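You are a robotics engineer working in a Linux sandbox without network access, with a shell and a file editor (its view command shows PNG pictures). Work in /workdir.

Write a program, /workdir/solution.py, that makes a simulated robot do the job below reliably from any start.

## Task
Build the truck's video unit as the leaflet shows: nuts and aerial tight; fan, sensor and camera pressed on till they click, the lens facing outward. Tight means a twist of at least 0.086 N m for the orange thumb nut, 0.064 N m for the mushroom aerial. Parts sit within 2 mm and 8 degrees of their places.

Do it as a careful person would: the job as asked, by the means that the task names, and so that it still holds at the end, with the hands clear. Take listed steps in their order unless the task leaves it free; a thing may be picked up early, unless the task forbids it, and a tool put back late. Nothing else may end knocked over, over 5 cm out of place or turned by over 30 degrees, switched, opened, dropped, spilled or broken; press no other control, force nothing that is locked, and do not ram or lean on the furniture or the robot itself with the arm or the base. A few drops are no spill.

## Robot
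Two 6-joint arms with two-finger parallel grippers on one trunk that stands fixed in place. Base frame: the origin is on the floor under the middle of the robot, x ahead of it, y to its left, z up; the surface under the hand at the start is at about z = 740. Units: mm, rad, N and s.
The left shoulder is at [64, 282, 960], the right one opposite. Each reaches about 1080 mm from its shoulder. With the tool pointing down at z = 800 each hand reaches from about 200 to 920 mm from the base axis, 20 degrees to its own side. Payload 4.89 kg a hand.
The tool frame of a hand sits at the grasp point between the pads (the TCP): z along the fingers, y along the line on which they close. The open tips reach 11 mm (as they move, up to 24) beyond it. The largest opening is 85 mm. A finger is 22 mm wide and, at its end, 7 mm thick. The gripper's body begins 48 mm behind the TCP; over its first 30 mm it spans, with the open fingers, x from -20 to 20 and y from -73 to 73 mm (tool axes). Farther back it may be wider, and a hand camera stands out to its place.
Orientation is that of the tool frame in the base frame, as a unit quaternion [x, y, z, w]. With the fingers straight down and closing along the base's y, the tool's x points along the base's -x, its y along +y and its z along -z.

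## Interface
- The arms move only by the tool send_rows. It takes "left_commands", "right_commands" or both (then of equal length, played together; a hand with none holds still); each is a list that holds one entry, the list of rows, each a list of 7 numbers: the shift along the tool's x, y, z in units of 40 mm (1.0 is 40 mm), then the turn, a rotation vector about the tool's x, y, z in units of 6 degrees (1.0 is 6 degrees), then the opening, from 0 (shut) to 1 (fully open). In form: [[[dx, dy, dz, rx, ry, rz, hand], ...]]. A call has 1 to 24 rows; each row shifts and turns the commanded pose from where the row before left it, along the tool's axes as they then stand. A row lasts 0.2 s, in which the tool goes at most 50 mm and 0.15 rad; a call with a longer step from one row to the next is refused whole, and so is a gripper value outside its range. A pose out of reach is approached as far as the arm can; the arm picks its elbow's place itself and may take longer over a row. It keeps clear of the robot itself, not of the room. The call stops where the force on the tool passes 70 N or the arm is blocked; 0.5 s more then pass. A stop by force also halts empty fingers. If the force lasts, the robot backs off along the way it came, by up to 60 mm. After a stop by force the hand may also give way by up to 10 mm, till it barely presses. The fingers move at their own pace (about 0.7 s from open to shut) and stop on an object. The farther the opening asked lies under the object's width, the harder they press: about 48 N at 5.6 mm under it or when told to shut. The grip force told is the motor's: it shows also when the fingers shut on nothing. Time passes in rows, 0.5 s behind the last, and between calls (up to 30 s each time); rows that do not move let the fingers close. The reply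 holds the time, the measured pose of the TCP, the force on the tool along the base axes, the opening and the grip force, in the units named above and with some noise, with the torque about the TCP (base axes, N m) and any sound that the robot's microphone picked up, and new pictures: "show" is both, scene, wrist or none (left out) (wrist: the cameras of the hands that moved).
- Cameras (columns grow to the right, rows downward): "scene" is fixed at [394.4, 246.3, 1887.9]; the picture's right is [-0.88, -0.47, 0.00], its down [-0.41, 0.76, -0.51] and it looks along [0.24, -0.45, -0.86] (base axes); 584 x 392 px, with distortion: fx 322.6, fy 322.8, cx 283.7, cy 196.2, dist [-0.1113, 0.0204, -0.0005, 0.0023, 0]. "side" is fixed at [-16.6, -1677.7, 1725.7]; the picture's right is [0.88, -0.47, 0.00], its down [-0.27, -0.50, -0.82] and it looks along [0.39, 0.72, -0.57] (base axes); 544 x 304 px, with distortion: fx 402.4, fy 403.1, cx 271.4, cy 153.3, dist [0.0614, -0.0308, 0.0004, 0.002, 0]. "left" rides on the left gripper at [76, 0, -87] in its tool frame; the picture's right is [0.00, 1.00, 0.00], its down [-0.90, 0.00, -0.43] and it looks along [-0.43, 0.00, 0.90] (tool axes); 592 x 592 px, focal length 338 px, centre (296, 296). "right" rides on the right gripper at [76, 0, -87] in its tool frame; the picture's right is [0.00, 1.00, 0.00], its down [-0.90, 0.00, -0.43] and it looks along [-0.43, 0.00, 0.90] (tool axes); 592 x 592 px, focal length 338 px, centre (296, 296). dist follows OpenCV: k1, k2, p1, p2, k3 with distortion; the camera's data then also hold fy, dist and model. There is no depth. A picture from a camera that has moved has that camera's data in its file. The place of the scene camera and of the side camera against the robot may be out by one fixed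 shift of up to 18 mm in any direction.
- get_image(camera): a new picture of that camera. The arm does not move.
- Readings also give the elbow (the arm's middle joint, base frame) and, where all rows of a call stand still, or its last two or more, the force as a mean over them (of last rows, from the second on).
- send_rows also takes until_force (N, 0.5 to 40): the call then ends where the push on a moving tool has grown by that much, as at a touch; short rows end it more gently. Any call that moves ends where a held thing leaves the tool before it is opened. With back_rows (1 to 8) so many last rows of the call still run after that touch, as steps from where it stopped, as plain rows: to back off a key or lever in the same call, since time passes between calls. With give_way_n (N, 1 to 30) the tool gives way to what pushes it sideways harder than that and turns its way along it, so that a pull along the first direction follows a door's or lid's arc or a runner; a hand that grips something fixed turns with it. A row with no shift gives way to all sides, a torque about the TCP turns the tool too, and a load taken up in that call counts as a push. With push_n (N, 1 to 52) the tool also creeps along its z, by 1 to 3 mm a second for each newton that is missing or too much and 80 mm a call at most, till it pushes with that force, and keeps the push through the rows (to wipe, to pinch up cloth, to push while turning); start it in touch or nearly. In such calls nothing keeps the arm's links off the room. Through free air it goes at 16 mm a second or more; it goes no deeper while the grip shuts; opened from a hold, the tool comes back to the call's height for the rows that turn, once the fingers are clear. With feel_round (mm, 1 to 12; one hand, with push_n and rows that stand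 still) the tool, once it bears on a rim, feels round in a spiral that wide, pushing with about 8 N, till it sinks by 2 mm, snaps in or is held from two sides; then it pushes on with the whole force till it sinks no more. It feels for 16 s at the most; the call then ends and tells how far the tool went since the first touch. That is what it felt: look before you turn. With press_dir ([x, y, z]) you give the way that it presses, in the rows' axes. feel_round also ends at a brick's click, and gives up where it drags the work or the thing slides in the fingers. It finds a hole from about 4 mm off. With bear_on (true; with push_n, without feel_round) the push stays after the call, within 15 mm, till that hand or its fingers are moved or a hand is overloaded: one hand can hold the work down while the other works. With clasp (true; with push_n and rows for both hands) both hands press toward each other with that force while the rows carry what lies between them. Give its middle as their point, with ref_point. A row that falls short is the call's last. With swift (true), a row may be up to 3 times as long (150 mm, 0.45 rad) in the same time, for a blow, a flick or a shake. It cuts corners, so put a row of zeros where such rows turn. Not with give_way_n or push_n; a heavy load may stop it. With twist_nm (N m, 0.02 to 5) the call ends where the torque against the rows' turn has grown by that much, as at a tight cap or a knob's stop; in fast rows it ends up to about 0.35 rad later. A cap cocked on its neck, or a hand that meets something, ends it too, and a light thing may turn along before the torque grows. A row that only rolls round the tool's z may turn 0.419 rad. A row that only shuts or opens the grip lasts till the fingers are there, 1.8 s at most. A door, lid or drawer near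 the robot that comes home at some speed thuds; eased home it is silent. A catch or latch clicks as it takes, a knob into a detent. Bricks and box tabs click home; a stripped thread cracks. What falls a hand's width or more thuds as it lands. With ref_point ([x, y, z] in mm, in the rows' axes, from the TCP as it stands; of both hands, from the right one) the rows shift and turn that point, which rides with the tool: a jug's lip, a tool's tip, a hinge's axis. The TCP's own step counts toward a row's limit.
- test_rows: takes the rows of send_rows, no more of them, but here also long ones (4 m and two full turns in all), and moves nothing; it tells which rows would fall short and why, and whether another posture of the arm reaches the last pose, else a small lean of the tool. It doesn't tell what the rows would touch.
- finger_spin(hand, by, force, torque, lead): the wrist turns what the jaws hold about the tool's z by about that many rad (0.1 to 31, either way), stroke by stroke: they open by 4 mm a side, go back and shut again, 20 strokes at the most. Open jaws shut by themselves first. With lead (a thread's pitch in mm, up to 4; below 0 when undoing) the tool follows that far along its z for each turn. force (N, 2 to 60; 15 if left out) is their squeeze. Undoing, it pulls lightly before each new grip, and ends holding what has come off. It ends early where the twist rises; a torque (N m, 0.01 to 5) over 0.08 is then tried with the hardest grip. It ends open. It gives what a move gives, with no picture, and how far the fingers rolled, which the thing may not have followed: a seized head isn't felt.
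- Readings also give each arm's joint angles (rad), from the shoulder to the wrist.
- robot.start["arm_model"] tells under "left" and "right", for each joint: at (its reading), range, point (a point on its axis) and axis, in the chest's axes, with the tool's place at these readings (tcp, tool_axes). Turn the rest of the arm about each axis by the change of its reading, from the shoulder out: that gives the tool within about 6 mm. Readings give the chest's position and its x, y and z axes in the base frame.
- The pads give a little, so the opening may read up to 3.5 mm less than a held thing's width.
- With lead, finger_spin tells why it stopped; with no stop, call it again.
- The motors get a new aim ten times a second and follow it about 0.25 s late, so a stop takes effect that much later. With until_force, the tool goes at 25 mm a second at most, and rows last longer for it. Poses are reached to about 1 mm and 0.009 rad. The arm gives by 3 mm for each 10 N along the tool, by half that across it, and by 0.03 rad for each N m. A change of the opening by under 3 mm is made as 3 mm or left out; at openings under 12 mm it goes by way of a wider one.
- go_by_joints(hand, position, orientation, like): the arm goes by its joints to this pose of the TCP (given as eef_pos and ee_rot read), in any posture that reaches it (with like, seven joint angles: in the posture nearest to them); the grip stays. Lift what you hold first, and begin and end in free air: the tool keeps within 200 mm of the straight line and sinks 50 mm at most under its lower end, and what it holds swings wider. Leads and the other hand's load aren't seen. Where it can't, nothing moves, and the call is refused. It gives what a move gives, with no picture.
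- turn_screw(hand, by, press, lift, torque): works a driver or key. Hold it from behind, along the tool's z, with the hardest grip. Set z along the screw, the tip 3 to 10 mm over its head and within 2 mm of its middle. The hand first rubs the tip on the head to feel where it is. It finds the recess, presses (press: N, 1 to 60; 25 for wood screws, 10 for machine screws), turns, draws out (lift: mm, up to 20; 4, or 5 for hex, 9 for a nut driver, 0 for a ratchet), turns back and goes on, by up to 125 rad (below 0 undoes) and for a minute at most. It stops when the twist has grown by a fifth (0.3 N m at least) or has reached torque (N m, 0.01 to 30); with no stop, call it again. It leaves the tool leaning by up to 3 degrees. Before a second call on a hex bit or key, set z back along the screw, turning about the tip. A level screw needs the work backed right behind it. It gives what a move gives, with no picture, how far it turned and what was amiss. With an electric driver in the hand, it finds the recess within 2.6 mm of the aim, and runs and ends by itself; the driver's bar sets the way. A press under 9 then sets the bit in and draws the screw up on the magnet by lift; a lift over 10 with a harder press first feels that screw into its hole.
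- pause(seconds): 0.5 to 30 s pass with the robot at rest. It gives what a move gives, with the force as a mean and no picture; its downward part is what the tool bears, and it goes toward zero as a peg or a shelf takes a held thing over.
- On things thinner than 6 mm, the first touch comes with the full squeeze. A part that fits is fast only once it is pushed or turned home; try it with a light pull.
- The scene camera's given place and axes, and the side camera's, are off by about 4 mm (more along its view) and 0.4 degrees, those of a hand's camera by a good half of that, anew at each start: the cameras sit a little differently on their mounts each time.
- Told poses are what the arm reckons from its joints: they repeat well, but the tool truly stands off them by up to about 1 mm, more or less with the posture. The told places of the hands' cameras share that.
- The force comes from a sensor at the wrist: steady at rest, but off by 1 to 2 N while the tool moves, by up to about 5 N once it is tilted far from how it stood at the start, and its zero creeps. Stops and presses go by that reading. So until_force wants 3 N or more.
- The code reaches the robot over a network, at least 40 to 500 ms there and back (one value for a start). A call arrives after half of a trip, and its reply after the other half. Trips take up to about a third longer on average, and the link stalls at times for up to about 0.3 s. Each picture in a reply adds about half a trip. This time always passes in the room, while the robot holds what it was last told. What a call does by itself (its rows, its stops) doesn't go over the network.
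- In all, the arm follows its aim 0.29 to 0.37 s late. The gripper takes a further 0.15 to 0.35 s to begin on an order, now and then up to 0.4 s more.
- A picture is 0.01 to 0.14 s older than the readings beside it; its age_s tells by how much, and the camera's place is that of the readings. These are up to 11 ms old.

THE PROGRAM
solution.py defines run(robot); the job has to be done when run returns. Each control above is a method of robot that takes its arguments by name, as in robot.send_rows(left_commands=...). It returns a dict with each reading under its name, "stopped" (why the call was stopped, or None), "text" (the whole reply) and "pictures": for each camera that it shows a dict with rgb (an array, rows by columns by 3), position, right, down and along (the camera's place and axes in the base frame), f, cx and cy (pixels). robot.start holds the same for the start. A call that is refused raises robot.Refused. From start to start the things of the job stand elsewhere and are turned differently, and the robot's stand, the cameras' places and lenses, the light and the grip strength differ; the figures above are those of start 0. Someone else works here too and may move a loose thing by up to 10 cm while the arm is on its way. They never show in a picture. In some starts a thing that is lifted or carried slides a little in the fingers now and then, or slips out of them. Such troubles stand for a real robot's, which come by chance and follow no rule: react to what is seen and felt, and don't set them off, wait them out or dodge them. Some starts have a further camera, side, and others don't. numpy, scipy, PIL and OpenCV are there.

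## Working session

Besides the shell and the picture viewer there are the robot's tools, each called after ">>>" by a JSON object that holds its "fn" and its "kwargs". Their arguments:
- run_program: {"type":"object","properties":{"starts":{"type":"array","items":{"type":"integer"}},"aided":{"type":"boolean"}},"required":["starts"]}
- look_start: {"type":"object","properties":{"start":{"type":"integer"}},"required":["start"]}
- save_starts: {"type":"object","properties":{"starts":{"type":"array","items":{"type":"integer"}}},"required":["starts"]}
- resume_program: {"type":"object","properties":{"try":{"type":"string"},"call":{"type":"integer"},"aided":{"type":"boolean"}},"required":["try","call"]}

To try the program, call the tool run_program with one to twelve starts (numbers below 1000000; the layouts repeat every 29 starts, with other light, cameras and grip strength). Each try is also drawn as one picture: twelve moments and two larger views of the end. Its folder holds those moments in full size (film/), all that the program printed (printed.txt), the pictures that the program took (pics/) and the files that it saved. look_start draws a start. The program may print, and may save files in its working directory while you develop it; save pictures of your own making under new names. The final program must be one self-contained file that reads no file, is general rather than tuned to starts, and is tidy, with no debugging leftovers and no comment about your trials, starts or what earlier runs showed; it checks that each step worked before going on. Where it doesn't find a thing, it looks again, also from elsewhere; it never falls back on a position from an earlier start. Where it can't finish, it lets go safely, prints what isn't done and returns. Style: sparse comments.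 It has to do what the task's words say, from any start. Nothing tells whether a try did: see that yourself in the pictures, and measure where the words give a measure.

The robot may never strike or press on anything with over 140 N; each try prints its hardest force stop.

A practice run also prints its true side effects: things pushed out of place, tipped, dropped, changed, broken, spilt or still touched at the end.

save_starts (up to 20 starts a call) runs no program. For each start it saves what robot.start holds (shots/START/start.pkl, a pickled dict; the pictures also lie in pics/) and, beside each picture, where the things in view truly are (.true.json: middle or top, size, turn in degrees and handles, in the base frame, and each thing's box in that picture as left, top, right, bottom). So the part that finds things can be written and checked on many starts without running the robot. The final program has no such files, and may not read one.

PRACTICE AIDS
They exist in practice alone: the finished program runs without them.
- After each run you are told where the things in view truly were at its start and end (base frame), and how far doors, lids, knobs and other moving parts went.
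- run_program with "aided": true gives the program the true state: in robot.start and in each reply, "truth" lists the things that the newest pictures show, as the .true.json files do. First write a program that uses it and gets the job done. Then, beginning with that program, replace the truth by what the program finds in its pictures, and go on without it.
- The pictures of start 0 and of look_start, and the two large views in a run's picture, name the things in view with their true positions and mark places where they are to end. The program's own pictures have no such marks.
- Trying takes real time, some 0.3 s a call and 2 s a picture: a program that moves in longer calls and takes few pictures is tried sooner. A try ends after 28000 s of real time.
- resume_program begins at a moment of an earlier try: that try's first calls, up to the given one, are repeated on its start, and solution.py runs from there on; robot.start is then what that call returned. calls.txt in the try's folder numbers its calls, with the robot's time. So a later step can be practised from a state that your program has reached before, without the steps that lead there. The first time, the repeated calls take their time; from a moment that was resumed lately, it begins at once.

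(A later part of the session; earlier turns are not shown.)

```bash
cd /workdir && cat p1_vision.py
```

```text
"""Builds the truck's video unit: finds the parts with the hand cameras, stacks them on the mount, tightens and presses them."""
from collections import namedtuple

import cv2
import numpy as np
from scipy.spatial.transform import Rotation

cv2.setNumThreads(1)

EX, EY, EZ = np.eye(3)
DOWN = np.diag([-1., 1., -1.])
TABLE_Z = 740.
BOARD = np.array([500., 224., 6.])
PLATE = np.array([156., 64., 5.])
LENS = np.array([76., 0., -87.])


# ---------------------------------------------------------------- geometry

def rot(v):
    return cv2.Rodrigues(np.asarray(v, float))[0]


def rotvec(R):
    return Rotation.from_matrix(R).as_rotvec()


def nearest_rotation(matrix):
    u, _, v = np.linalg.svd(matrix)
    return u @ v


def about(axis, degrees):
    return rot(axis * np.radians(degrees))


def unit(v):
    return v / max(np.linalg.norm(v), 1e-9)


def angle(a, b):
    return np.degrees(np.arccos(np.clip(unit(a) @ unit(b), -1, 1)))


def swing(a, b):
    """The least rotation that takes direction a to direction b."""
    return about(unit(np.cross(a, b)), angle(a, b))


def heading(v):
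    return np.degrees(np.arctan2(v[1], v[0]))


class Pose:
    def __init__(self, R, t):
        self.R, self.t = np.array(R, float), np.array(t, float)

    def __call__(self, points):
        return np.asarray(points, float) @ self.R.T + self.t

    def __mul__(self, other):
        return Pose(self.R @ other.R, self(other.t))

    def inv(self):
        return Pose(self.R.T, -self.R.T @ self.t)

    def shifted(self, v):
        return Pose(self.R, self.t + v)

    def turned(self, R, pivot):
        return Pose(R @ self.R, pivot + R @ (self.t - pivot))


def ring(r, z, x=0., y=0., n=28):
    a = np.arange(n) * 2 * np.pi / n
    return np.c_[x + r * np.cos(a), y + r * np.sin(a), np.full(n, z)]


def lathe(*profile, x=0., y=0.):
    return np.vstack([ring(r * 1.004, z, x, y) for r, z in profile])


def box(xs, ys, zs):
    return np.array([(x, y, z) for x in xs for y in ys for z in zs], float)


def slab(lx, ly, r, *zs):
    corner = ring(r, 0, n=12)
    flat = np.vstack([corner + [sx * (lx / 2 - r), sy * (ly / 2 - r), 0] for sx in (-1, 1) for sy in (-1, 1)])
    flat = flat[cv2.convexHull(flat[:, :2].astype(np.float32), returnPoints=False)[:, 0]]
    return np.vstack([flat + z * EZ for z in zs])


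def tip_z(opening):
    """How far the finger tips reach beyond the TCP."""
    return np.sqrt(57.5 ** 2 - (opening / 2 - 5.5) ** 2) - 33.2


def hand_hulls(opening):
    w, t = opening / 2, tip_z(opening)
    elbow = 62 + .13 * opening
    finger = [box((-11, 11), (w, w + 7), (t - 38, t)),
              box((-8, 8), (w + 5, w + 12.5), (t - 40, t - 6)),
              np.vstack([box((-15, 15), (w, w + 13), [t - 36]), box((-19, 19), (.3 * w, 24), [-80])]),
              np.vstack([box((-14, 14), (w + 5, w + 29), [t - 42]), box((-19, 19), (24, elbow), (-57 - .25 * opening, -80))])]
    return finger + [h * [1, -1, 1] for h in finger] + [box((-19, 19), (-40, 40), (-46, -80))]


# ---------------------------------------------------------------- the parts, each from convex pieces, origin under its middle

Piece = namedtuple('Piece', 'points colour facing', defaults=[None])
STUDS = [(-20, -20), (20, 20), (-20, 20), (20, -20)]


def bores(r, *zs):
    return [Piece(ring(r, z), 'hole', EZ if z else -EZ) for z in zs]


def circuit(colour, block, top):
    eyes = [Piece(ring(4.5, 2, x, y), 'gold', EZ) for x, y in STUDS]
    return [Piece(slab(52, 52, 3, 0, 2), colour), Piece(box((-block, block), (-block, block), (2, top)), None)] + eyes


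def camera_pieces():
    body = box((-10, 10), (-12, 12), (0, 28))
    lens = lathe((6.75, 10), (6.75, 19.5))[:, [2, 1, 0]] * [-1, 1, 1] + 18 * EZ
    faces = [Piece(body[body @ n > 0], 'crease', n) for n in (EZ, EY, -EY)]
    return [Piece(body, 'white'), Piece(lens, 'jet')] + faces


SHAPES = {
    'grommet': [Piece(lathe((5.75, 0), (5.75, 10)), 'red')] + bores(2.15, 0, 10),
    'standoff': [Piece(lathe((5, 0), (5, 14)), 'brass')] + bores(2.2, 0, 14),
    'nut': [Piece(lathe((8, 3), (8, 20)), 'orange'), Piece(lathe((5.25, 0), (5.25, 3)), 'orange')] + bores(2.2, 0, 20),
    'aerial': [Piece(lathe((7, 48), (11, 51.5), (11, 63.5), (7.5, 67)), 'red'), Piece(lathe((4, 10), (4, 48)), 'black'),
               Piece(lathe((7, 0), (7, 10)), 'brass')],
    'green board': circuit('green', 9, 13),
    'purple board': circuit('purple', 12, 12),
    'fan': [Piece(lathe((16, 0), (16, 11)), 'black'), Piece(ring(16, 11), 'crease', EZ)],
    'sensor': [Piece(lathe((12, 8), (12, 10), (11.3, 11.4), (9.2, 12.6), (6, 13.5), (2.5, 14)), 'brass'),
               Piece(lathe((12, 0), (12, 8)), 'black')],
    'camera': camera_pieces(),
    'plate': [Piece(slab(*PLATE[:2], 4, 0), 'blue', EZ)],
}
WHITE_CHIPS = {
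    'green board': [(-17.5, -4), (-18.4, 0), (0, -16.2), (0, 18), (4, 18), (12, 18.2), (18, -12), (16.7, -8), (16.4, 12)],
    'purple board': [(-19, -4), (-18.4, 0), (-17.6, 4), (-19.3, 8), (-18.2, 12), (-12, -18.7), (0, -18), (12, -18.5),
                     (-4, 19), (0, 18.2), (4, 17.8), (8, 17.6), (16.7, 4)],
}
HEIGHT = {kind: max(p.points[:, 2].max() for p in pieces) for kind, pieces in SHAPES.items()}


class Part:
    def __init__(self, kind, pose, score=0.):
        self.kind, self.pose, self.score, self.flat = kind, pose, score, False

    @property
    def middle(self):
        return self.pose(EZ * HEIGHT[self.kind] / 2)

    @property
    def axis(self):
        return self.pose.R[:, 2]

    def hulls(self):
        return [self.pose(p.points) for p in SHAPES[self.kind] if p.facing is None]

    def lowest(self):
        return min(h[:, 2].min() for h in self.hulls())

    def highest(self):
        return max(h[:, 2].max() for h in self.hulls())

    def within(self, frame):
        return Part(self.kind, frame * self.pose, self.score)


# ---------------------------------------------------------------- pictures

COLOURS = ['red', 'orange', 'brass', 'green', 'purple', 'blue', 'black', 'jet', 'white', 'wood']


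def tones(rgb, wood):
    """Two log colour ratios and the log brightness, each against the wooden board."""
    r, g, b = np.moveaxis(np.log(np.maximum(rgb, 0) + np.float32(4)), -1, 0)
    return r - g - wood[0], g - b - wood[1], g - wood[2]


def likeness(colour, a, b, light):
    least = np.minimum
    margin = {
        'red': lambda: least(a - .4, .6 * (a - .25) - b),
        'orange': lambda: least(least(a - .16 - .13 * b, .5 * (b - .45 * (a - .05))), a - .2),
        'brass': lambda: least(least(.6 * (b - .2 + np.clip(light - .3, 0, .3)), .2 + .14 * b - a), a + .2),
        'gold': lambda: least(a + .22, b + .25),
        'green': lambda: least(-.3 - a, b + .22),
        'purple': lambda: least(-.52 - b, a + .22),
        'blue': lambda: least(least(-.25 - a, -.22 - b), .3 * (light + 1.3)),
        'black': lambda: least(.3 * (-.75 - light), .2 - np.maximum(abs(a + .1), .7 * abs(b + .25))),
        'jet': lambda: .3 * (-1.25 - light - np.maximum(a, 0)),
        'white': lambda: least(.3 * (light + .9), .14 - np.maximum(abs(a + .13), abs(b + .25))),
        'wood': lambda: least(.11 - abs(a - .02), .16 - abs(b - .02)),
    }[colour]()
    return np.clip(.5 + 8 * margin, 0, 1)


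class Eye:
    """What is known of one hand camera: its offset on its mount and the board's colour in it."""

    def __init__(self):
        self.offset = np.zeros(6)
        self.wood = np.float32([.18, .36, 4.85])


class View:
    def __init__(self, picture, eye, tool, opening):
        self.rgb = cv2.GaussianBlur(np.asarray(picture['rgb']), (0, 0), .6)
        self.eye, self.tool, self.opening, self.f = eye, tool, opening, picture['f']
        self.centre = np.array([picture['cx'], picture['cy']]) - .5
        self.told = Pose(nearest_rotation(np.c_[picture['right'], picture['down'], picture['along']]), picture['position'])
        self.bits = None
        self.aim()

    def aim(self):
        self.pose = self.told * Pose(rot(self.eye.offset[3:]), self.eye.offset[:3])
        hidden = self.cover([self.tool(h) for h in hand_hulls(self.opening)], 2)
        hidden[:3] = hidden[-3:] = hidden[:, :3] = hidden[:, -3:] = 1
        self.hidden = hidden

    def project(self, points):
        d = (points - self.pose.t) @ self.pose.R
        return self.centre + self.f * d[..., :2] / np.maximum(d[..., 2:], 5)

    def depth(self, point):
        return (point - self.pose.t) @ self.pose.R[:, 2]

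    def at_height(self, pixels, z):
        p = (np.asarray(pixels, float) - self.centre) / self.f
        ray = np.concatenate([p, np.ones_like(p[..., :1])], -1) @ self.pose.R.T
        return self.pose.t + ray * ((z - self.pose.t[2]) / np.minimum(ray[..., 2:], -1e-3))

    def cover(self, hulls, grow=0):
        mask = np.zeros(self.rgb.shape[:2], np.uint8)
        for h in hulls:
            cv2.fillConvexPoly(mask, cv2.convexHull(np.int32(np.round(self.project(h) * 8))), 1, shift=3)
        return cv2.dilate(mask, np.ones((2 * grow + 1,) * 2, np.uint8))

    def sees(self, pixels, hidden=None):
        p = np.clip(np.round(pixels).astype(int), 0, np.array(self.hidden.shape[::-1]) - 1)
        return (self.hidden if hidden is None else hidden)[p[..., 1], p[..., 0]] == 0

    def share(self, colour, points):
        """The share of the points in sight that fall on that colour."""
        pixels = self.project(points)
        p = np.round(pixels[self.sees(pixels)]).astype(int)
        return self.mask(colour, (p[:, 1], p[:, 0])).sum() / max(len(p), 1)

    def sample(self, pixels):
        p = np.float32(pixels)
        return np.float32(cv2.remap(self.rgb, p[..., 0], p[..., 1], cv2.INTER_CUBIC, borderMode=cv2.BORDER_REPLICATE))

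    def mask(self, colour, where=np.s_[:]):
        if self.bits is None:
            all_tones = tones(np.float32(self.rgb), self.eye.wood)
            self.bits = sum(np.uint16(likeness(c, *all_tones) > .5) << i for i, c in enumerate(COLOURS))
        return self.bits[where] & (1 << COLOURS.index(colour)) > 0

    def rate(self, points, normals):
        """Pixels moved along the normals for each millimetre that the points move."""
        d = (points - self.pose.t) @ self.pose.R
        return (np.c_[normals, -(normals * d[:, :2]).sum(1) / d[:, 2]] * (self.f / d[:, 2:])) @ self.pose.R.T


# ---------------------------------------------------------------- fitting shapes to edges

def in_front(piece, other, eye):
    apart = piece.points.mean(0) - other.points.mean(0)
    k = np.argmax(abs(apart))
    return np.sign(apart[k]) * eye[k] > (np.sign(apart[k]) * piece.points[:, k]).min()


def outline(pieces, pose, view, hidden=None):
    """Yields each piece with the points and picture normals of its visible outline."""
    eye = pose.inv()(view.pose.t)
    shown = []
    for piece in pieces:
        if piece.facing is not None and unit(eye - piece.points.mean(0)) @ piece.facing < .25:
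            continue
        points = pose(piece.points)
        pixels = view.project(points)
        order = cv2.convexHull(np.float32(pixels), returnPoints=False)[:, 0]
        points, pixels = points[order], pixels[order]
        edge = np.roll(pixels, -1, 0) - pixels
        length = np.hypot(*edge.T) + 1e-9
        shown.append((piece, points, pixels, length, edge[:, ::-1] * [1, -1] / length[:, None]))
    for piece, points, _, length, normals in shown:
        if piece.colour is None:
            continue
        ends = np.cumsum(length)
        count = int(np.clip(ends[-1] / 2.5, 12, 48 + ends[-1] / 12))
        s = (np.arange(count) + .5) * ends[-1] / count
        k = np.searchsorted(ends, s)
        back = ((ends[k] - s) / length[k])[:, None]
        spots = points[k] * back + points[(k + 1) % len(points)] * (1 - back)
        pixels = view.project(spots)
        keep = view.sees(pixels, hidden)
        for other, _, corners, _, sides in shown:
            if other is piece or other.facing is not None or (piece.facing is not None and other is pieces[0]):
                continue
            if other.colour == piece.colour or not in_front(piece, other, eye):
                keep &= (pixels @ sides.T - (corners * sides).sum(1)).max(1) > .8
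        if keep.any():
            yield piece, spots[keep], normals[k][keep]


def edges(view, colour, spots, normals, span):
    """How far along each normal the colour's edge lies, in pixels, and how clear it is."""
    steps = np.arange(-span - 3, span + 3.1, .5)
    rgb = view.sample(view.project(spots)[:, None] + normals[:, None] * steps[:, None])
    a, b, light = tones(rgb, view.eye.wood)
    slope = np.linalg.norm(rgb[:, 6:-4] - rgb[:, 4:-6], axis=2) / np.sqrt(rgb[:, 5:-5].mean(2) + 20)
    here, before, after = slope[:, 1:-1], slope[:, :-2], slope[:, 2:]

    def inside(v):
        return (v[:, 1:-11] + v[:, 3:-9]) / 2

    def outside(v):
        return (v[:, 9:-3] + v[:, 11:-1]) / 2

    if colour == 'hole':
        bright = np.log(rgb.max(2) + 4)
        step = np.clip((outside(bright) - inside(bright)) * 3, 0, 1)
    elif colour == 'crease':
        step = np.full(here.shape, .5)
    else:
        like = likeness(colour, a, b, light)
        step = inside(like) * (1 - (.3 if colour == 'white' else .9) * outside(like))
    clear = (.03 + step) * here / (here + 1) * ((here >= before) & (here > after))
    best = (clear * np.sqrt(here) * np.exp(-.5 * (steps[6:-6] / span) ** 2)).argmax(1)
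    pick = np.arange(len(best)), best
    bend = np.minimum(before[pick] - 2 * here[pick] + after[pick], -1e-6)
    return steps[6:-6][best] + np.clip(.25 * (before[pick] - after[pick]) / bend, -.3, .3), clear[pick]


def matches(kind, pose, view, span, riders=()):
    """Outline points, their picture rates, edge offsets, weights, and which of them bound a solid."""
    rows, hidden = [], view.hidden
    for part in [r.within(pose) for r in sorted(riders, key=Part.highest, reverse=True)] + [Part(kind, pose)]:
        for piece, spots, normals in outline(SHAPES[part.kind], part.pose, view, hidden):
            if riders and piece.colour in ('hole', 'gold'):
                continue
            offset, weight = edges(view, piece.colour, spots, normals, span)
            rate = view.rate(spots, normals)
            if part.kind == 'plate':
                weight *= rate[:, 2] > -.1  # where its side shows, the edge is double
            rows.append((spots, rate, offset, weight, np.full(len(spots), piece.colour not in ('hole', 'crease', 'gold'))))
        if riders:
            hidden = hidden | view.cover(part.hulls(), 2)
    return [np.concatenate(c) for c in zip(*rows)]


def fit(kind, pose, views, shift=(8, 8, 4), turn=(25, 25, 25), axes=np.eye(3), spans=(6, 4, 3, 2, 2), riders=()):
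    """Draws a shape onto its edges in the views; shift (mm) and turn (degrees) say how freely along the given axes."""
    frame = np.kron(np.eye(2), axes)
    prior = np.zeros((7, 7))
    prior[:6, :6] = frame @ np.diag(1 / np.r_[shift, np.radians(turn)] ** 2) @ frame.T
    prior[6, 6] = 1 / .15 ** 2
    part, total = Part(kind, pose), np.zeros(7)
    for span in spans:
        found = [m for m in (matches(kind, part.pose, v, span, riders) for v in views) if m]
        if not found:
            return Part(kind, pose)
        spots, rate, offset, weight, solid = (np.concatenate(c) for c in zip(*found))
        J = np.c_[rate, np.cross(spots - part.middle, rate), solid]
        offset, step = offset - solid * total[6], np.zeros(7)
        for scale in (.7 * span, .4 * span, .25 * span):
            w = weight / (1 + ((offset - J @ step) / scale) ** 2) ** 2
            step = np.linalg.solve((J.T * w) @ J + prior, (J.T * w) @ offset - prior @ total)
        total += step
        part.pose = part.pose.turned(rot(step[3:6]), part.middle).shifted(step[:3])
        part.score = (weight * np.exp(-.5 * ((offset - J @ step) / .6) ** 2)).sum() / (len(weight) + 8)
    return part


# ---------------------------------------------------------------- finding the parts

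# the colour that gives a part away, and that patch's least and greatest area (mm2)
CLUES = {
    'green board': ('green', 1000, 3600), 'purple board': ('purple', 1000, 3600), 'aerial': ('red', 220, 700),
    'fan': ('black', 500, 1700), 'sensor': ('brass', 270, 750), 'camera': ('jet', 30, 330),
    'nut': ('orange', 130, 520), 'grommet': ('red', 55, 280), 'standoff': ('brass', 35, 260),
}
SPACERS = ('grommet', 'standoff')
ROUND = SPACERS + ('nut', 'aerial')
LYING = about(EY, 90)


def patches(view, mask, z):
    """The middle, area and long direction of each patch of a mask, as if it lay at height z."""
    mask = cv2.morphologyEx(np.uint8(mask), cv2.MORPH_OPEN, np.ones((3, 3), np.uint8))
    mask = cv2.morphologyEx(mask, cv2.MORPH_CLOSE, np.ones((3, 3), np.uint8))
    for contour in cv2.findContours(mask, cv2.RETR_EXTERNAL, cv2.CHAIN_APPROX_SIMPLE)[0]:
        pixels = cv2.convexHull(contour)[:, 0]
        flat = np.float32(view.at_height(pixels, z)[:, :2])
        middle, size, yaw = cv2.minAreaRect(flat)
        yield np.r_[middle, z], cv2.contourArea(flat), yaw + 90 * (size[1] > size[0])


def guesses(kind, view, spot, yaw, level):
    """Poses in which a part resting at that level could show its telling colour at that spot of the view."""
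    def put(R, anchor):
        part = Part(kind, Pose(R, -R @ np.array(anchor, float)))
        return part.pose.shifted(view.at_height(view.project(spot), level - part.lowest()))

    middle = EZ * HEIGHT[kind] / 2
    if 'board' in kind:
        return [put(about(EZ, yaw), (0, 0, 2))]
    if kind in ('fan', 'sensor'):
        return [put(np.eye(3), 1.3 * middle)]
    if kind == 'camera':
        leans = [np.eye(3), LYING] + [about(EY, a) for a in (-45, -22, 22, 45)] + [about(EX, a) for a in (-90, -45, -22, 22, 45, 90)]
        return [put(about(EZ, a) @ lean, (-15, 0, 18)) for a in range(0, 360, 15) for lean in leans]
    if kind == 'aerial':
        return [put(about(EZ, a) @ about(EY, 86), (0, 0, 57)) for a in range(0, 360, 6)] + [put(np.eye(3), (0, 0, 60))]
    leans = [(90, a) for a in range(0, 360 if kind == 'nut' else 180, 45)] + [(55, a) for a in range(0, 360, 45) if kind == 'nut']
    return [put(about(EZ, a) @ about(EY, lean), middle) for lean, a in [(0, 0)] + leans]


def colour_match(kind, pose, views):
    """How well the pieces' places in the views coincide with patches of their colours, from 0 to 1."""
    solids = [p for p in SHAPES[kind] if p.facing is None]
    both, either = np.zeros((2, len(solids)))
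    for view in views:
        eye = pose.inv()(view.pose.t)
        pixels = [view.project(pose(p.points)) for p in solids]
        every = np.vstack(pixels)
        low = np.clip(every.min(0) - 4, 0, None).astype(int)
        window = np.s_[low[1]:max(int(every[:, 1].max()) + 5, 0), low[0]:max(int(every[:, 0].max()) + 5, 0)]
        seen = view.hidden[window] == 0
        if not seen.any():
            continue
        label = np.zeros(seen.shape, np.uint8)
        for i in sorted(range(len(solids)), key=lambda i: sum(in_front(solids[i], o, eye) for o in solids if o is not solids[i])):
            cv2.fillConvexPoly(label, cv2.convexHull(np.int32(pixels[i] - low + .5)), i + 1)
        for i, piece in enumerate(solids):
            if piece.colour:
                mine = np.isin(label, [k + 1 for k, p in enumerate(solids) if p.colour == piece.colour]) & seen
                shown = view.mask(piece.colour, window) & seen
                both[i] += (mine & shown).sum()
                either[i] += (mine | shown & (piece.colour != 'white')).sum()
    return np.mean((both / np.maximum(either, 1))[[p.colour is not None for p in solids]])


def rated(part, views):
    part.score *= colour_match(part.kind, part.pose, views) ** .5
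    return part


def fit_best(kind, poses, views):
    """The best of the fits that start from these poses; its score joins edges and colours."""
    if len(poses) > 20:
        match = np.array([colour_match(kind, p, views) for p in poses])
        poses = [poses[i] for i in np.argsort(-match)[:3 if kind == 'aerial' else 24] if match[i] > .3] or poses[:1]
    spans = (12, 9, 6, 4) if kind == 'camera' else (7, 5, 3)
    tries = sorted((rated(fit(kind, p, views, shift=(8, 8, 6), spans=spans), views) for p in poses), key=lambda p: -p.score)
    return max((rated(fit(kind, p.pose, views, spans=(4, 3, 2, 2)), views) for p in tries[:3]), key=lambda p: p.score)


def lay_flat(part, views, level):
    """The part refitted as resting squarely at that level, where the pictures allow that."""
    tilt = angle(part.axis, EZ)
    rest = 0 if tilt < 45 or part.kind not in ROUND else 86.5 if part.kind == 'aerial' else 90
    if part.kind in SPACERS and tilt > 135:
        rest = 180
    if abs(tilt - rest) > (10 if part.kind in SPACERS + ('nut',) else 6):
        return part
    flat = Part(part.kind, part.pose.turned(about(unit(np.cross(EZ, part.axis)), rest - tilt), part.middle))
    sight = part.middle - np.mean([v.pose.t for v in views], 0)
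    if abs(level - flat.lowest()) > 4:
        return part
    flat = fit(part.kind, flat.pose.shifted(sight * (level - flat.lowest()) / sight[2]), views, (3, 3, .01), (.01, .01, 10), spans=(4, 3, 2, 2))
    flat.flat = True
    return flat if rated(flat, views).score > .75 * part.score else part


def best_views(views, spot, count=3):
    around = spot + ring(9, 0, n=6)
    usable = [v for v in views if v.sees(v.project(around)).sum() >= 4]
    return sorted(usable, key=lambda v: np.linalg.norm(v.pose.t - spot) + 40 * (~v.sees(v.project(around))).sum())[:count]


def find_parts(views, wanted, known, kinds=CLUES, levels=(TABLE_Z + 3,)):
    """All loose parts that the views show at spots for which wanted(spot) holds; known hulls are passed over."""
    taken = [v.cover(known, 2) | v.hidden for v in views]
    parts = []
    for kind in kinds:
        colour, smallest, largest = CLUES[kind]
        z, tried = np.mean(levels) + (18 if kind == 'camera' else 8), []
        while True:
            spots = [(v, spot, yaw) for v, used in zip(views, taken) for spot, area, yaw in patches(v, v.mask(colour) & (used == 0), z)
                     if smallest < area < largest and wanted(spot) and all(np.linalg.norm(spot - t) > 4 for t in tried)]
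            if not spots:
                break
            view, spot, yaw = min(spots, key=lambda s: np.linalg.norm(s[1] - s[0].pose.t))
            tried.append(spot)
            near = best_views(views, spot)
            if not near:
                continue
            part = max((fit_best(kind, guesses(kind, view, spot, yaw, level), near) for level in levels), key=lambda p: p.score)
            if part.score > .18 and min(levels) - 8 < part.lowest() < max(levels) + 13:
                parts.append(part)
                for v, used in zip(views, taken):
                    used |= v.cover(part.hulls(), 2)
    return parts


def square_up(part, views):
    """Turns a board's frame by quarters till its white chips lie as in the leaflet."""
    chips = np.array([(x, y, 2) for x, y in WHITE_CHIPS[part.kind]])

    def whiteness(pose):
        pixels = [view.project(pose(chips)) for view in views]
        return np.concatenate([np.log(v.sample(p[None])[0].min(1).clip(8))[v.sees(p)] for v, p in zip(views, pixels)] + [[3]]).mean()

    part.pose = max((part.pose * Pose(about(EZ, a), np.zeros(3)) for a in range(0, 360, 90)), key=whiteness)


# ---------------------------------------------------------------- the mount; its x points to the rear, its origin is on the plate

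JACK = (62, 17)
PINS = [(*STUDS[0], 40), (*STUDS[1], 40), (*STUDS[2], 33.3), (*STUDS[3], 33.3), (-58, -6, 8), (-58, 6, 8), (58, -17, 7.5)]
FITTINGS = [lathe((1.8, 0), (1.8, h), x=x, y=y) for x, y, h in PINS] + [lathe((6, 0), (6, 12), x=JACK[0], y=JACK[1])]
PEGS = [(side * x, -75, 3) for side in (-1, 1) for x in (95, 135, 175, 215)] + [(205, 70, 5)]
FIXTURE = ([slab(*BOARD[:2], 6, -11, -5), slab(*PLATE[:2], 4, -5, 0)] + [lathe((2, -5), (2, h), x=x, y=y) for x, y, h in PEGS]
           + [box((sx * 64, sx * 84.5), (sy * 18, sy * 38.5), (-5, 1)) for sx in (-1, 1) for sy in (-1, 1)])


def find_mount(view):
    """The blue plate that has the board all round it, or None."""
    z = TABLE_Z + BOARD[2] + PLATE[2]
    around = np.vstack([box(np.linspace(-70, 70, 12), (-50, 50), [-5]), box((-97, 97), np.linspace(-30, 30, 5), [-5])])
    for spot, area, yaw in patches(view, view.mask('blue') & (view.hidden == 0), z):
        pose = Pose(about(EZ, yaw), spot)
        if .75 < area / (PLATE[0] * PLATE[1]) < 1.3 and view.share('wood', pose(around)) > .6:
            return fit('plate', pose, [view], shift=(8, 8, 2), turn=(.01, .01, 10), spans=(8, 5, 3)).pose


def learn_wood(eye, mount, views):
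    points = mount(box(np.arange(-120, 121, 4), np.r_[-100:-45:4, 48:102:4], [-5]))
    seen = np.vstack([v.sample(v.project(points)[None])[0][v.sees(v.project(points))] for v in views])
    eye.wood = np.median(tones(seen, np.zeros(3)), 1).astype(np.float32)
    for view in views:
        view.bits = None


def calibrate(eye, mount, views):
    """Solves for the plate's pose and the camera's offset on the hand together; returns the plate's pose."""
    sigma = np.r_[20, 20, 5, .2, [2.5] * 3, [.004] * 3, .3, [.25] * 3 * len(views)]
    total = np.zeros(len(sigma))
    for span in (12, 9, 6, 4, 3, 2, 2):
        rows = []
        for i, view in enumerate(views):
            found = matches('plate', mount, view, span)
            if found:
                spots, rate, offset, weight, _ = found
                J = np.zeros((len(spots), len(sigma)))
                J[:, :3] = J[:, 11 + 3 * i:14 + 3 * i] = rate
                J[:, 3] = np.cross(spots - mount.t, rate)[:, 2]
                J[:, 4:7] = -rate @ view.pose.R
                J[:, 7:10] = -np.cross(spots - view.pose.t, rate) @ view.pose.R
                J[:, 10] = 1
                rows.append((J, offset - J[:, 10:] @ total[10:], weight))
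        J, offset, weight = (np.concatenate(c) for c in zip(*rows))
        step = np.zeros(len(sigma))
        for scale in (span, .5 * span, .25 * span):
            w = weight / (1 + ((offset - J @ step) / scale) ** 2) ** 2
            step = np.linalg.solve((J.T * w) @ J + np.diag(sigma ** -2), (J.T * w) @ offset - total / sigma ** 2)
        total += step
        mount = mount.turned(rot(EZ * step[3]), mount.t).shifted(step[:3])
        eye.offset = eye.offset + step[4:10]
        for view in views:
            view.aim()
    jack = ring(3.5, 4, *JACK)
    ends = [mount, mount * Pose(about(EZ, 180), np.zeros(3))]
    return max(ends, key=lambda m: sum(v.share('brass', m(jack)) for v in views))
```

```bash
cd /workdir && cat p2_arm.py
```

```text
# ---------------------------------------------------------------- the arms

PITCH = .5


class Trouble(Exception):
    """A step went wrong in a way that a fresh look may mend."""


class Arm:
    def __init__(self, robot, side):
        self.robot, self.side, self.sign, self.eye = robot, side, 1 if side == 'left' else -1, Eye()
        model = robot.start['arm_model'][side]
        chest = Pose(np.transpose(robot.start['chest axes']), robot.start['chest position'])
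        self.used = np.any(model['axis'], axis=1)
        self.zero, self.limits = np.array(model['at'])[self.used], np.array(model['range'])[self.used]
        self.pivots, self.axes = chest(model['point'])[self.used], (model['axis'] @ chest.R.T)[self.used]
        self.tool_at_zero = chest * Pose(nearest_rotation(np.transpose(model['tool_axes'])), model['tcp'])
        self.spin = np.sign(self.axes[5] @ self.tool_at_zero.R[:, 2])
        self.snaps = self.holds = 0
        self.read(robot.start)
        self.aim, self.grip = self.pose, min(self.opening, 85)

    def read(self, reply):
        def value(name):
            return np.array(reply[f'{self.side}_{name}'], float)

        self.pose = Pose(Rotation.from_quat(value('ee_rot')).as_matrix(), value('eef_pos'))
        self.opening, self.force, self.joints = float(value('opening')), value('contact_force'), value('joint angles')[self.used]
        self.snaps += any(line.startswith('heard') and 'snap' in line for line in reply['text'].splitlines())
        return reply

    def forward(self, joints):
        link, pivots, axes = Pose(np.eye(3), np.zeros(3)), [], []
        for pivot, axis, turn in zip(self.pivots, self.axes, joints - self.zero):
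            pivots.append(link(pivot))
            axes.append(link.R @ axis)
            R = rot(unit(axis) * turn)
            link = link * Pose(R, pivot - R @ pivot)
        return link * self.tool_at_zero, np.array(pivots), np.array(axes)

    def solve(self, pose):
        """Joint angles for the pose in the present posture, with some room to the limits and the table, or None."""
        joints = self.zero.copy()
        joints[5] += self.spin * np.radians(heading(self.tool_at_zero.R.T @ pose.R[:, 0]))
        stretched = 0
        for _ in range(25):
            tool, pivots, axes = self.forward(joints)
            error = np.r_[pose.t - tool.t, 300 * rotvec(pose.R @ tool.R.T)]
            if np.linalg.norm(error) < .5:
                joints[5] = (joints[5] + np.pi) % (2 * np.pi) - np.pi
                room = np.minimum(joints - self.limits[:, 0], self.limits[:, 1] - joints)
                return joints if room.min() > .12 and room[5] > .25 and pivots[:, 2].min() > TABLE_Z + 100 else None
            J = np.vstack([np.cross(axes, tool.t - pivots).T, 300 * axes.T])
            step = np.linalg.solve(J.T @ J + 20 * np.eye(6), J.T @ error)
            joints += step * min(1, .5 / abs(step).max())
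            stretched += joints[2] < .1
            joints[2] = max(joints[2], .1)
            if stretched > 2:
                return None

    def within_reach(self, pose):
        """The pose, drawn toward the shoulder as far as needed."""
        inward = unit((self.pivots[0] - pose.t) * [1, 1, 0])
        return next((p for p in (pose.shifted(inward * d) for d in range(0, 200, 8)) if self.solve(p) is not None), pose)

    def rows(self, target, pace):
        start = self.aim
        tilt = rotvec(swing(start.R[:, 2], target.R[:, 2]))
        roll = np.radians(heading(start.R.T @ rot(-tilt) @ target.R[:, 0]))
        if abs(roll) > .1 and (goal := self.solve(target)) is not None:
            roll += 2 * np.pi * np.round((self.spin * (goal[5] - self.joints[5]) - roll) / (2 * np.pi))
        way = target.t - start.t
        count = int(np.ceil(max(np.linalg.norm(way) / pace, (np.linalg.norm(tilt) + abs(roll)) / .145, 1)))
        turns = [rot(tilt * s) @ start.R @ rot(EZ * roll * s) for s in np.linspace(0, 1, count + 1)]
        return [np.r_[a.T @ way / count / 40, rotvec(a.T @ b) / np.radians(6), self.grip / 85].tolist() for a, b in zip(turns, turns[1:])]

    def send(self, rows, **options):
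        """Plays the rows and tells why they were stopped, if they were."""
        stopped = self.read(self.robot.send_rows(**{f'{self.side}_commands': [rows]}, **options))['stopped']
        if stopped:
            self.aim = self.pose
        if self.holds and (self.opening < self.holds - 4.5 or 'left the tool' in str(stopped)):
            self.holds, self.aim = 0, self.pose
            raise Trouble('the part slipped out of the fingers')
        return stopped

    def move(self, target, opening=None, pace=45, until=None):
        """Goes straight to the target; with until (N) it may end at a touch, and tells whether it did."""
        self.grip = self.grip if opening is None else min(opening, 85)
        for _ in range(2):
            rows = self.rows(target, pace)
            for i in range(0, len(rows), 24):
                if stopped := self.send(rows[i:i + 24], **({'until_force': until} if until else {})):
                    if until:
                        return True
                    raise Trouble(f'the {self.side} arm was stopped: {stopped}')
            self.aim = target
            short = np.linalg.norm(self.pose.t - target.t) + 100 * np.linalg.norm(rotvec(self.pose.R @ target.R.T))
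            if until or short < 5:
                return False
            if np.linalg.norm(self.force) > 12:
                break
            self.aim = self.pose
        raise Trouble(f'the {self.side} arm fell short')

    def lower(self, depth, until, pace=3):
        return self.move(self.aim.shifted(-EZ * depth), pace=pace, until=until)

    def rise(self, height):
        self.move(self.aim.shifted(EZ * height), pace=20)

    def settle(self, target, point=np.zeros(3), within=.5):
        """Goes to the target and trims until that point of the tool is in its place."""
        self.move(target)
        for _ in range(5):
            miss = target(point) - self.pose(point)
            if np.hypot(*miss[:2]) < within and abs(miss[2]) < 1.2:
                break
            self.send(self.rows(self.aim.shifted(.6 * miss), 45))
            self.aim = self.aim.shifted(.6 * miss)

    def push(self, force, rows=6, roll=0, **options):
        """Presses straight down, rolling by that much (rad) in each row."""
        row = [0, 0, 0, 0, 0, roll / np.radians(6), self.grip / 85]
        stopped = self.send([row] * rows, push_n=force, press_dir=(self.pose.R.T @ -EZ).tolist(), **options)
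        if not stopped:
            self.aim = self.pose.shifted(-EZ * .46 * np.clip(self.force[2], 0, force))  # the aim stays where the arm's give left it
        return stopped

    def jaws(self, opening):
        self.grip, self.holds = min(opening, 85), 0
        self.send([[0.] * 6 + [self.grip / 85]])

    def twirl(self, by, torque):
        reply = self.read(self.robot.finger_spin(hand=self.side, by=by, force=30, torque=torque, lead=PITCH))
        self.aim, self.grip = self.pose, self.opening
        return reply

    def upward_force(self):
        self.read(self.robot.pause(seconds=.5))
        return self.force[2]

    def look(self):
        self.read(self.robot.pause(seconds=.5))
        return View(self.robot.get_image(camera=self.side)['pictures'][self.side], self.eye, self.pose, self.opening)


# ---------------------------------------------------------------- room for the hand

def hand_points(shut, opened):
    """Points on the hand's outside while it closes from one opening to the other: FINGERS on the fingers, then the rest."""
    w, far, t, elbow = shut / 2 + .5, opened / 2, tip_z(shut), 62 + .13 * opened
    finger = np.vstack([box(np.linspace(-11, 11, 7), np.linspace(w, far + 7, 4), [t]),
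                        box((-11, 11), (w, far + 7), t - np.arange(4, 33, 4)), box((-8, 0, 8), [far + 12.5], t - np.arange(6, 33, 5))])
    link = [box((-17, 0, 17), [y], [z]) for y, z in np.linspace((far + 30, t - 40), (elbow, -57), 4)]
    rest = np.vstack([box((-15, 0, 15), far + np.array([2, 15]), [t - 40]), box((-19, 19), np.linspace(7, elbow - 8, 4), (-48, -62)),
                      box((-56, -42, 56, 70, 84), (7, 20), [-80]), box((-56, 94), (7, 20), (-92, -104, -116))] + link)
    mirror = [1, -1, 1]
    return np.vstack([finger, finger * mirror, rest, rest * mirror, ring(38, -80, n=12), ring(50, -170, n=8), ring(90, -250, n=8)])


FINGERS = 2 * (28 + 32 + 18)


def widened(heights, radius):
    return cv2.dilate(heights, cv2.getStructuringElement(cv2.MORPH_ELLIPSE, (2 * radius + 1,) * 2))


class Clutter:
    """How high unknown things may stand round the work, carved down by the pictures, on a 4 mm grid."""

    def __init__(self, centre):
        self.origin, self.heights = centre[:2] - 500, np.full((250, 250), 100, np.float32)

    def carve(self, view, known):
        bare = np.uint8(view.mask('wood') | view.mask('white')) | view.cover(known, 4)
        unseen = cv2.morphologyEx(1 - bare, cv2.MORPH_OPEN, np.ones((5, 5), np.uint8)) | view.hidden
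        for up in range(0, 100, 8):
            rows, columns = np.nonzero(self.heights > up)
            points = np.c_[self.origin + 4 * np.c_[columns, rows], np.full(len(rows), TABLE_Z + 3 + up)]
            empty = view.sees(view.project(points), unseen)
            self.heights[rows[empty], columns[empty]] = up


class Room:
    """Heights of the known things on a millimetre grid, with the clutter round them."""

    def __init__(self, mount, hulls, clutter):
        self.mount, self.origin, self.table = mount, clutter.origin, mount.t[2] - PLATE[2] - BOARD[2]
        heights = np.full((1000, 1000), self.table, np.float32)
        for h in sorted(hulls, key=lambda h: h[:, 2].max()):
            cv2.fillConvexPoly(heights, cv2.convexHull(np.int32((h[:, :2] - self.origin) * 8)), float(h[:, 2].max()), shift=3)
        self.heights = {reach: widened(heights, reach) for reach in (1, 4, 9)}
        self.clutter = [widened(clutter.heights, reach) for reach in (1, 4)]

    def read(self, grid, points):
        cell = np.clip(np.round((points[..., :2] - self.origin) * len(grid) / 1000), 0, len(grid) - 1).astype(int)
        return grid[cell[..., 1], cell[..., 0]]

    def over(self, points, reach):
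        """How high the points are over the known things within that reach of them."""
        return points[..., 2] - self.read(self.heights[reach], points)

    def gap(self, hand, reach=1):
        return min(self.over(hand[:FINGERS], reach).min(), self.over(hand[FINGERS:], 9).min() - 2)

    def risk(self, points):
        """How far the points stray into what no picture has shown empty, or toward the leaflet behind the board."""
        up = points[..., 2] - self.table
        inside, beside = (up < self.read(grid, points) for grid in self.clutter)
        doubt = (inside + .4 * beside * (up > 25)) * np.interp(up, (40, 50), (1, .4))
        beyond = (points[..., 0] - self.mount.t[0] - 160 - .45 * up) * (up > 35)
        return 3 * np.sqrt(doubt.sum(-1)) + np.maximum(beyond, 0).max(-1) / 4


# ---------------------------------------------------------------- grasps

# width between the pads, the closing axes, the points that the pads should cover, and how low on the part the tips may go
Grip = namedtuple('Grip', 'width axes contact floor')
Grasp = namedtuple('Grasp', 'pose grip axis cost risk')
AROUND = ring(1, 0, n=36)
SPARE = 7  # how much wider than a part the jaws open


def side_grip(width, low, high, floor):
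    return Grip(width, AROUND, box([0], [0], np.linspace(low, high, 6)), floor)


def end_grip(length):
    return Grip(length, [EZ, -EZ], ring(3.5, length / 2, n=6), None)


def block_grips(width, high):
    return [Grip(width, [EY, -EY], box((-6, 6), [0], (6, high)), 4), Grip(width, [EX, -EX], box([0], (-6, 6), (6, high)), 4)]


GRIPS = {
    'grommet': [side_grip(11.5, 3, 9, 1.3), end_grip(10)],
    'standoff': [side_grip(10, 5, 13, 2.5), end_grip(14)],
    'nut': [side_grip(16, 5, 19, 12.5), end_grip(20)],
    'aerial': [side_grip(22, 52, 63, 49), side_grip(8, 22, 32, None)],
    'fan': [side_grip(32, 4, 10, 1.5)],
    'sensor': [side_grip(24, 3.5, 8, 1.3)],
    'camera': [Grip(24, [EY, -EY], box((-6, 6), [0], (12, 24)), 6), Grip(29.5, [EX, -EX], box([-4.75], (-4, 4), (14, 22)), None)],
    'green board': block_grips(18, 11),
    'purple board': block_grips(24, 11),
}


def tool_axes(closing, pointing):
    pointing = unit(pointing - closing * (closing @ pointing))
    return np.c_[np.cross(closing, pointing), closing, pointing]


def plan_grasp(arm, part, room, shun):
    """The best way for this arm to take the part, or None; shun holds closing directions that have failed."""
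    upright = angle(part.axis, EZ) < 50
    options = []
    for grip in GRIPS[part.kind]:
        contact = part.pose(grip.contact)
        points, tip = hand_points(grip.width, grip.width + SPARE), tip_z(grip.width)
        for axis in grip.axes:
            closing = part.pose.R @ axis
            if abs(closing[2]) > .62:
                continue
            square = [tool_axes(closing, -part.axis)] if upright and grip.floor else []
            for R in square + [about(closing, lean) @ tool_axes(closing, -EZ) for lean in (0, 8, -8, 16, -16, 28, -28, 38, -38)]:
                askew = angle(R[:, 2], -part.axis)
                for aside in (0, 6, -6):
                    depth = (contact @ R[:, 2]).max() - contact.mean(0) @ R[:, 2] + min(.45 * grip.width + 2, 7)
                    pose = Pose(R, contact.mean(0) + R @ [aside, 0, depth - tip])
                    if square:
                        pose = pose.shifted(R[:, 2] * min(part.pose.inv()(pose(points[:28]))[:, 2].min() - grip.floor, 0))
                    for _ in range(2):
                        pose = pose.shifted(-R[:, 2] * max(1.1 - room.gap(pose(points)), 0) / -R[2, 2])
                    local, hand = pose.inv()(contact), pose(points)
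                    cover = np.clip(np.minimum(tip - local[:, 2], 11.5 - abs(local[:, 0])) / 2.5, 0, 1).mean()
                    cover = min(cover * (2.2 if part.kind == 'nut' and upright else 1), 1)
                    if cover < .3 or room.gap(hand) < .5:
                        continue
                    cost = (25 * (1 - cover) + .12 * angle(R[:, 2], -EZ) + .5 * abs(aside) + 6 * (grip.floor is None)
                            - .6 * min(room.gap(hand, 4), 0) + .015 * angle(R[:, 0], -EX) + sum(10 * abs(closing @ s) ** 4 for s in shun))
                    if 'board' in part.kind or part.kind == 'camera':
                        cost += 6 * (R[:, 0] @ part.pose.R[:, 1] > .7)  # the wrist would be at its stop over the mount
                    if upright:
                        cost += 7 * (askew > 1 or aside != 0)
                    elif part.kind not in ROUND:
                        cost += .5 * max(askew - 55, 0)
                    elif part.kind not in SPACERS:
                        cost += 6 * (R[:, 0] @ part.axis < 0)
                    risk = room.risk(hand)
                    options.append(Grasp(pose, grip, axis, cost + risk, risk))
    return next((g for g in sorted(options, key=lambda g: g.cost) if arm.solve(g.pose) is not None), None)
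```

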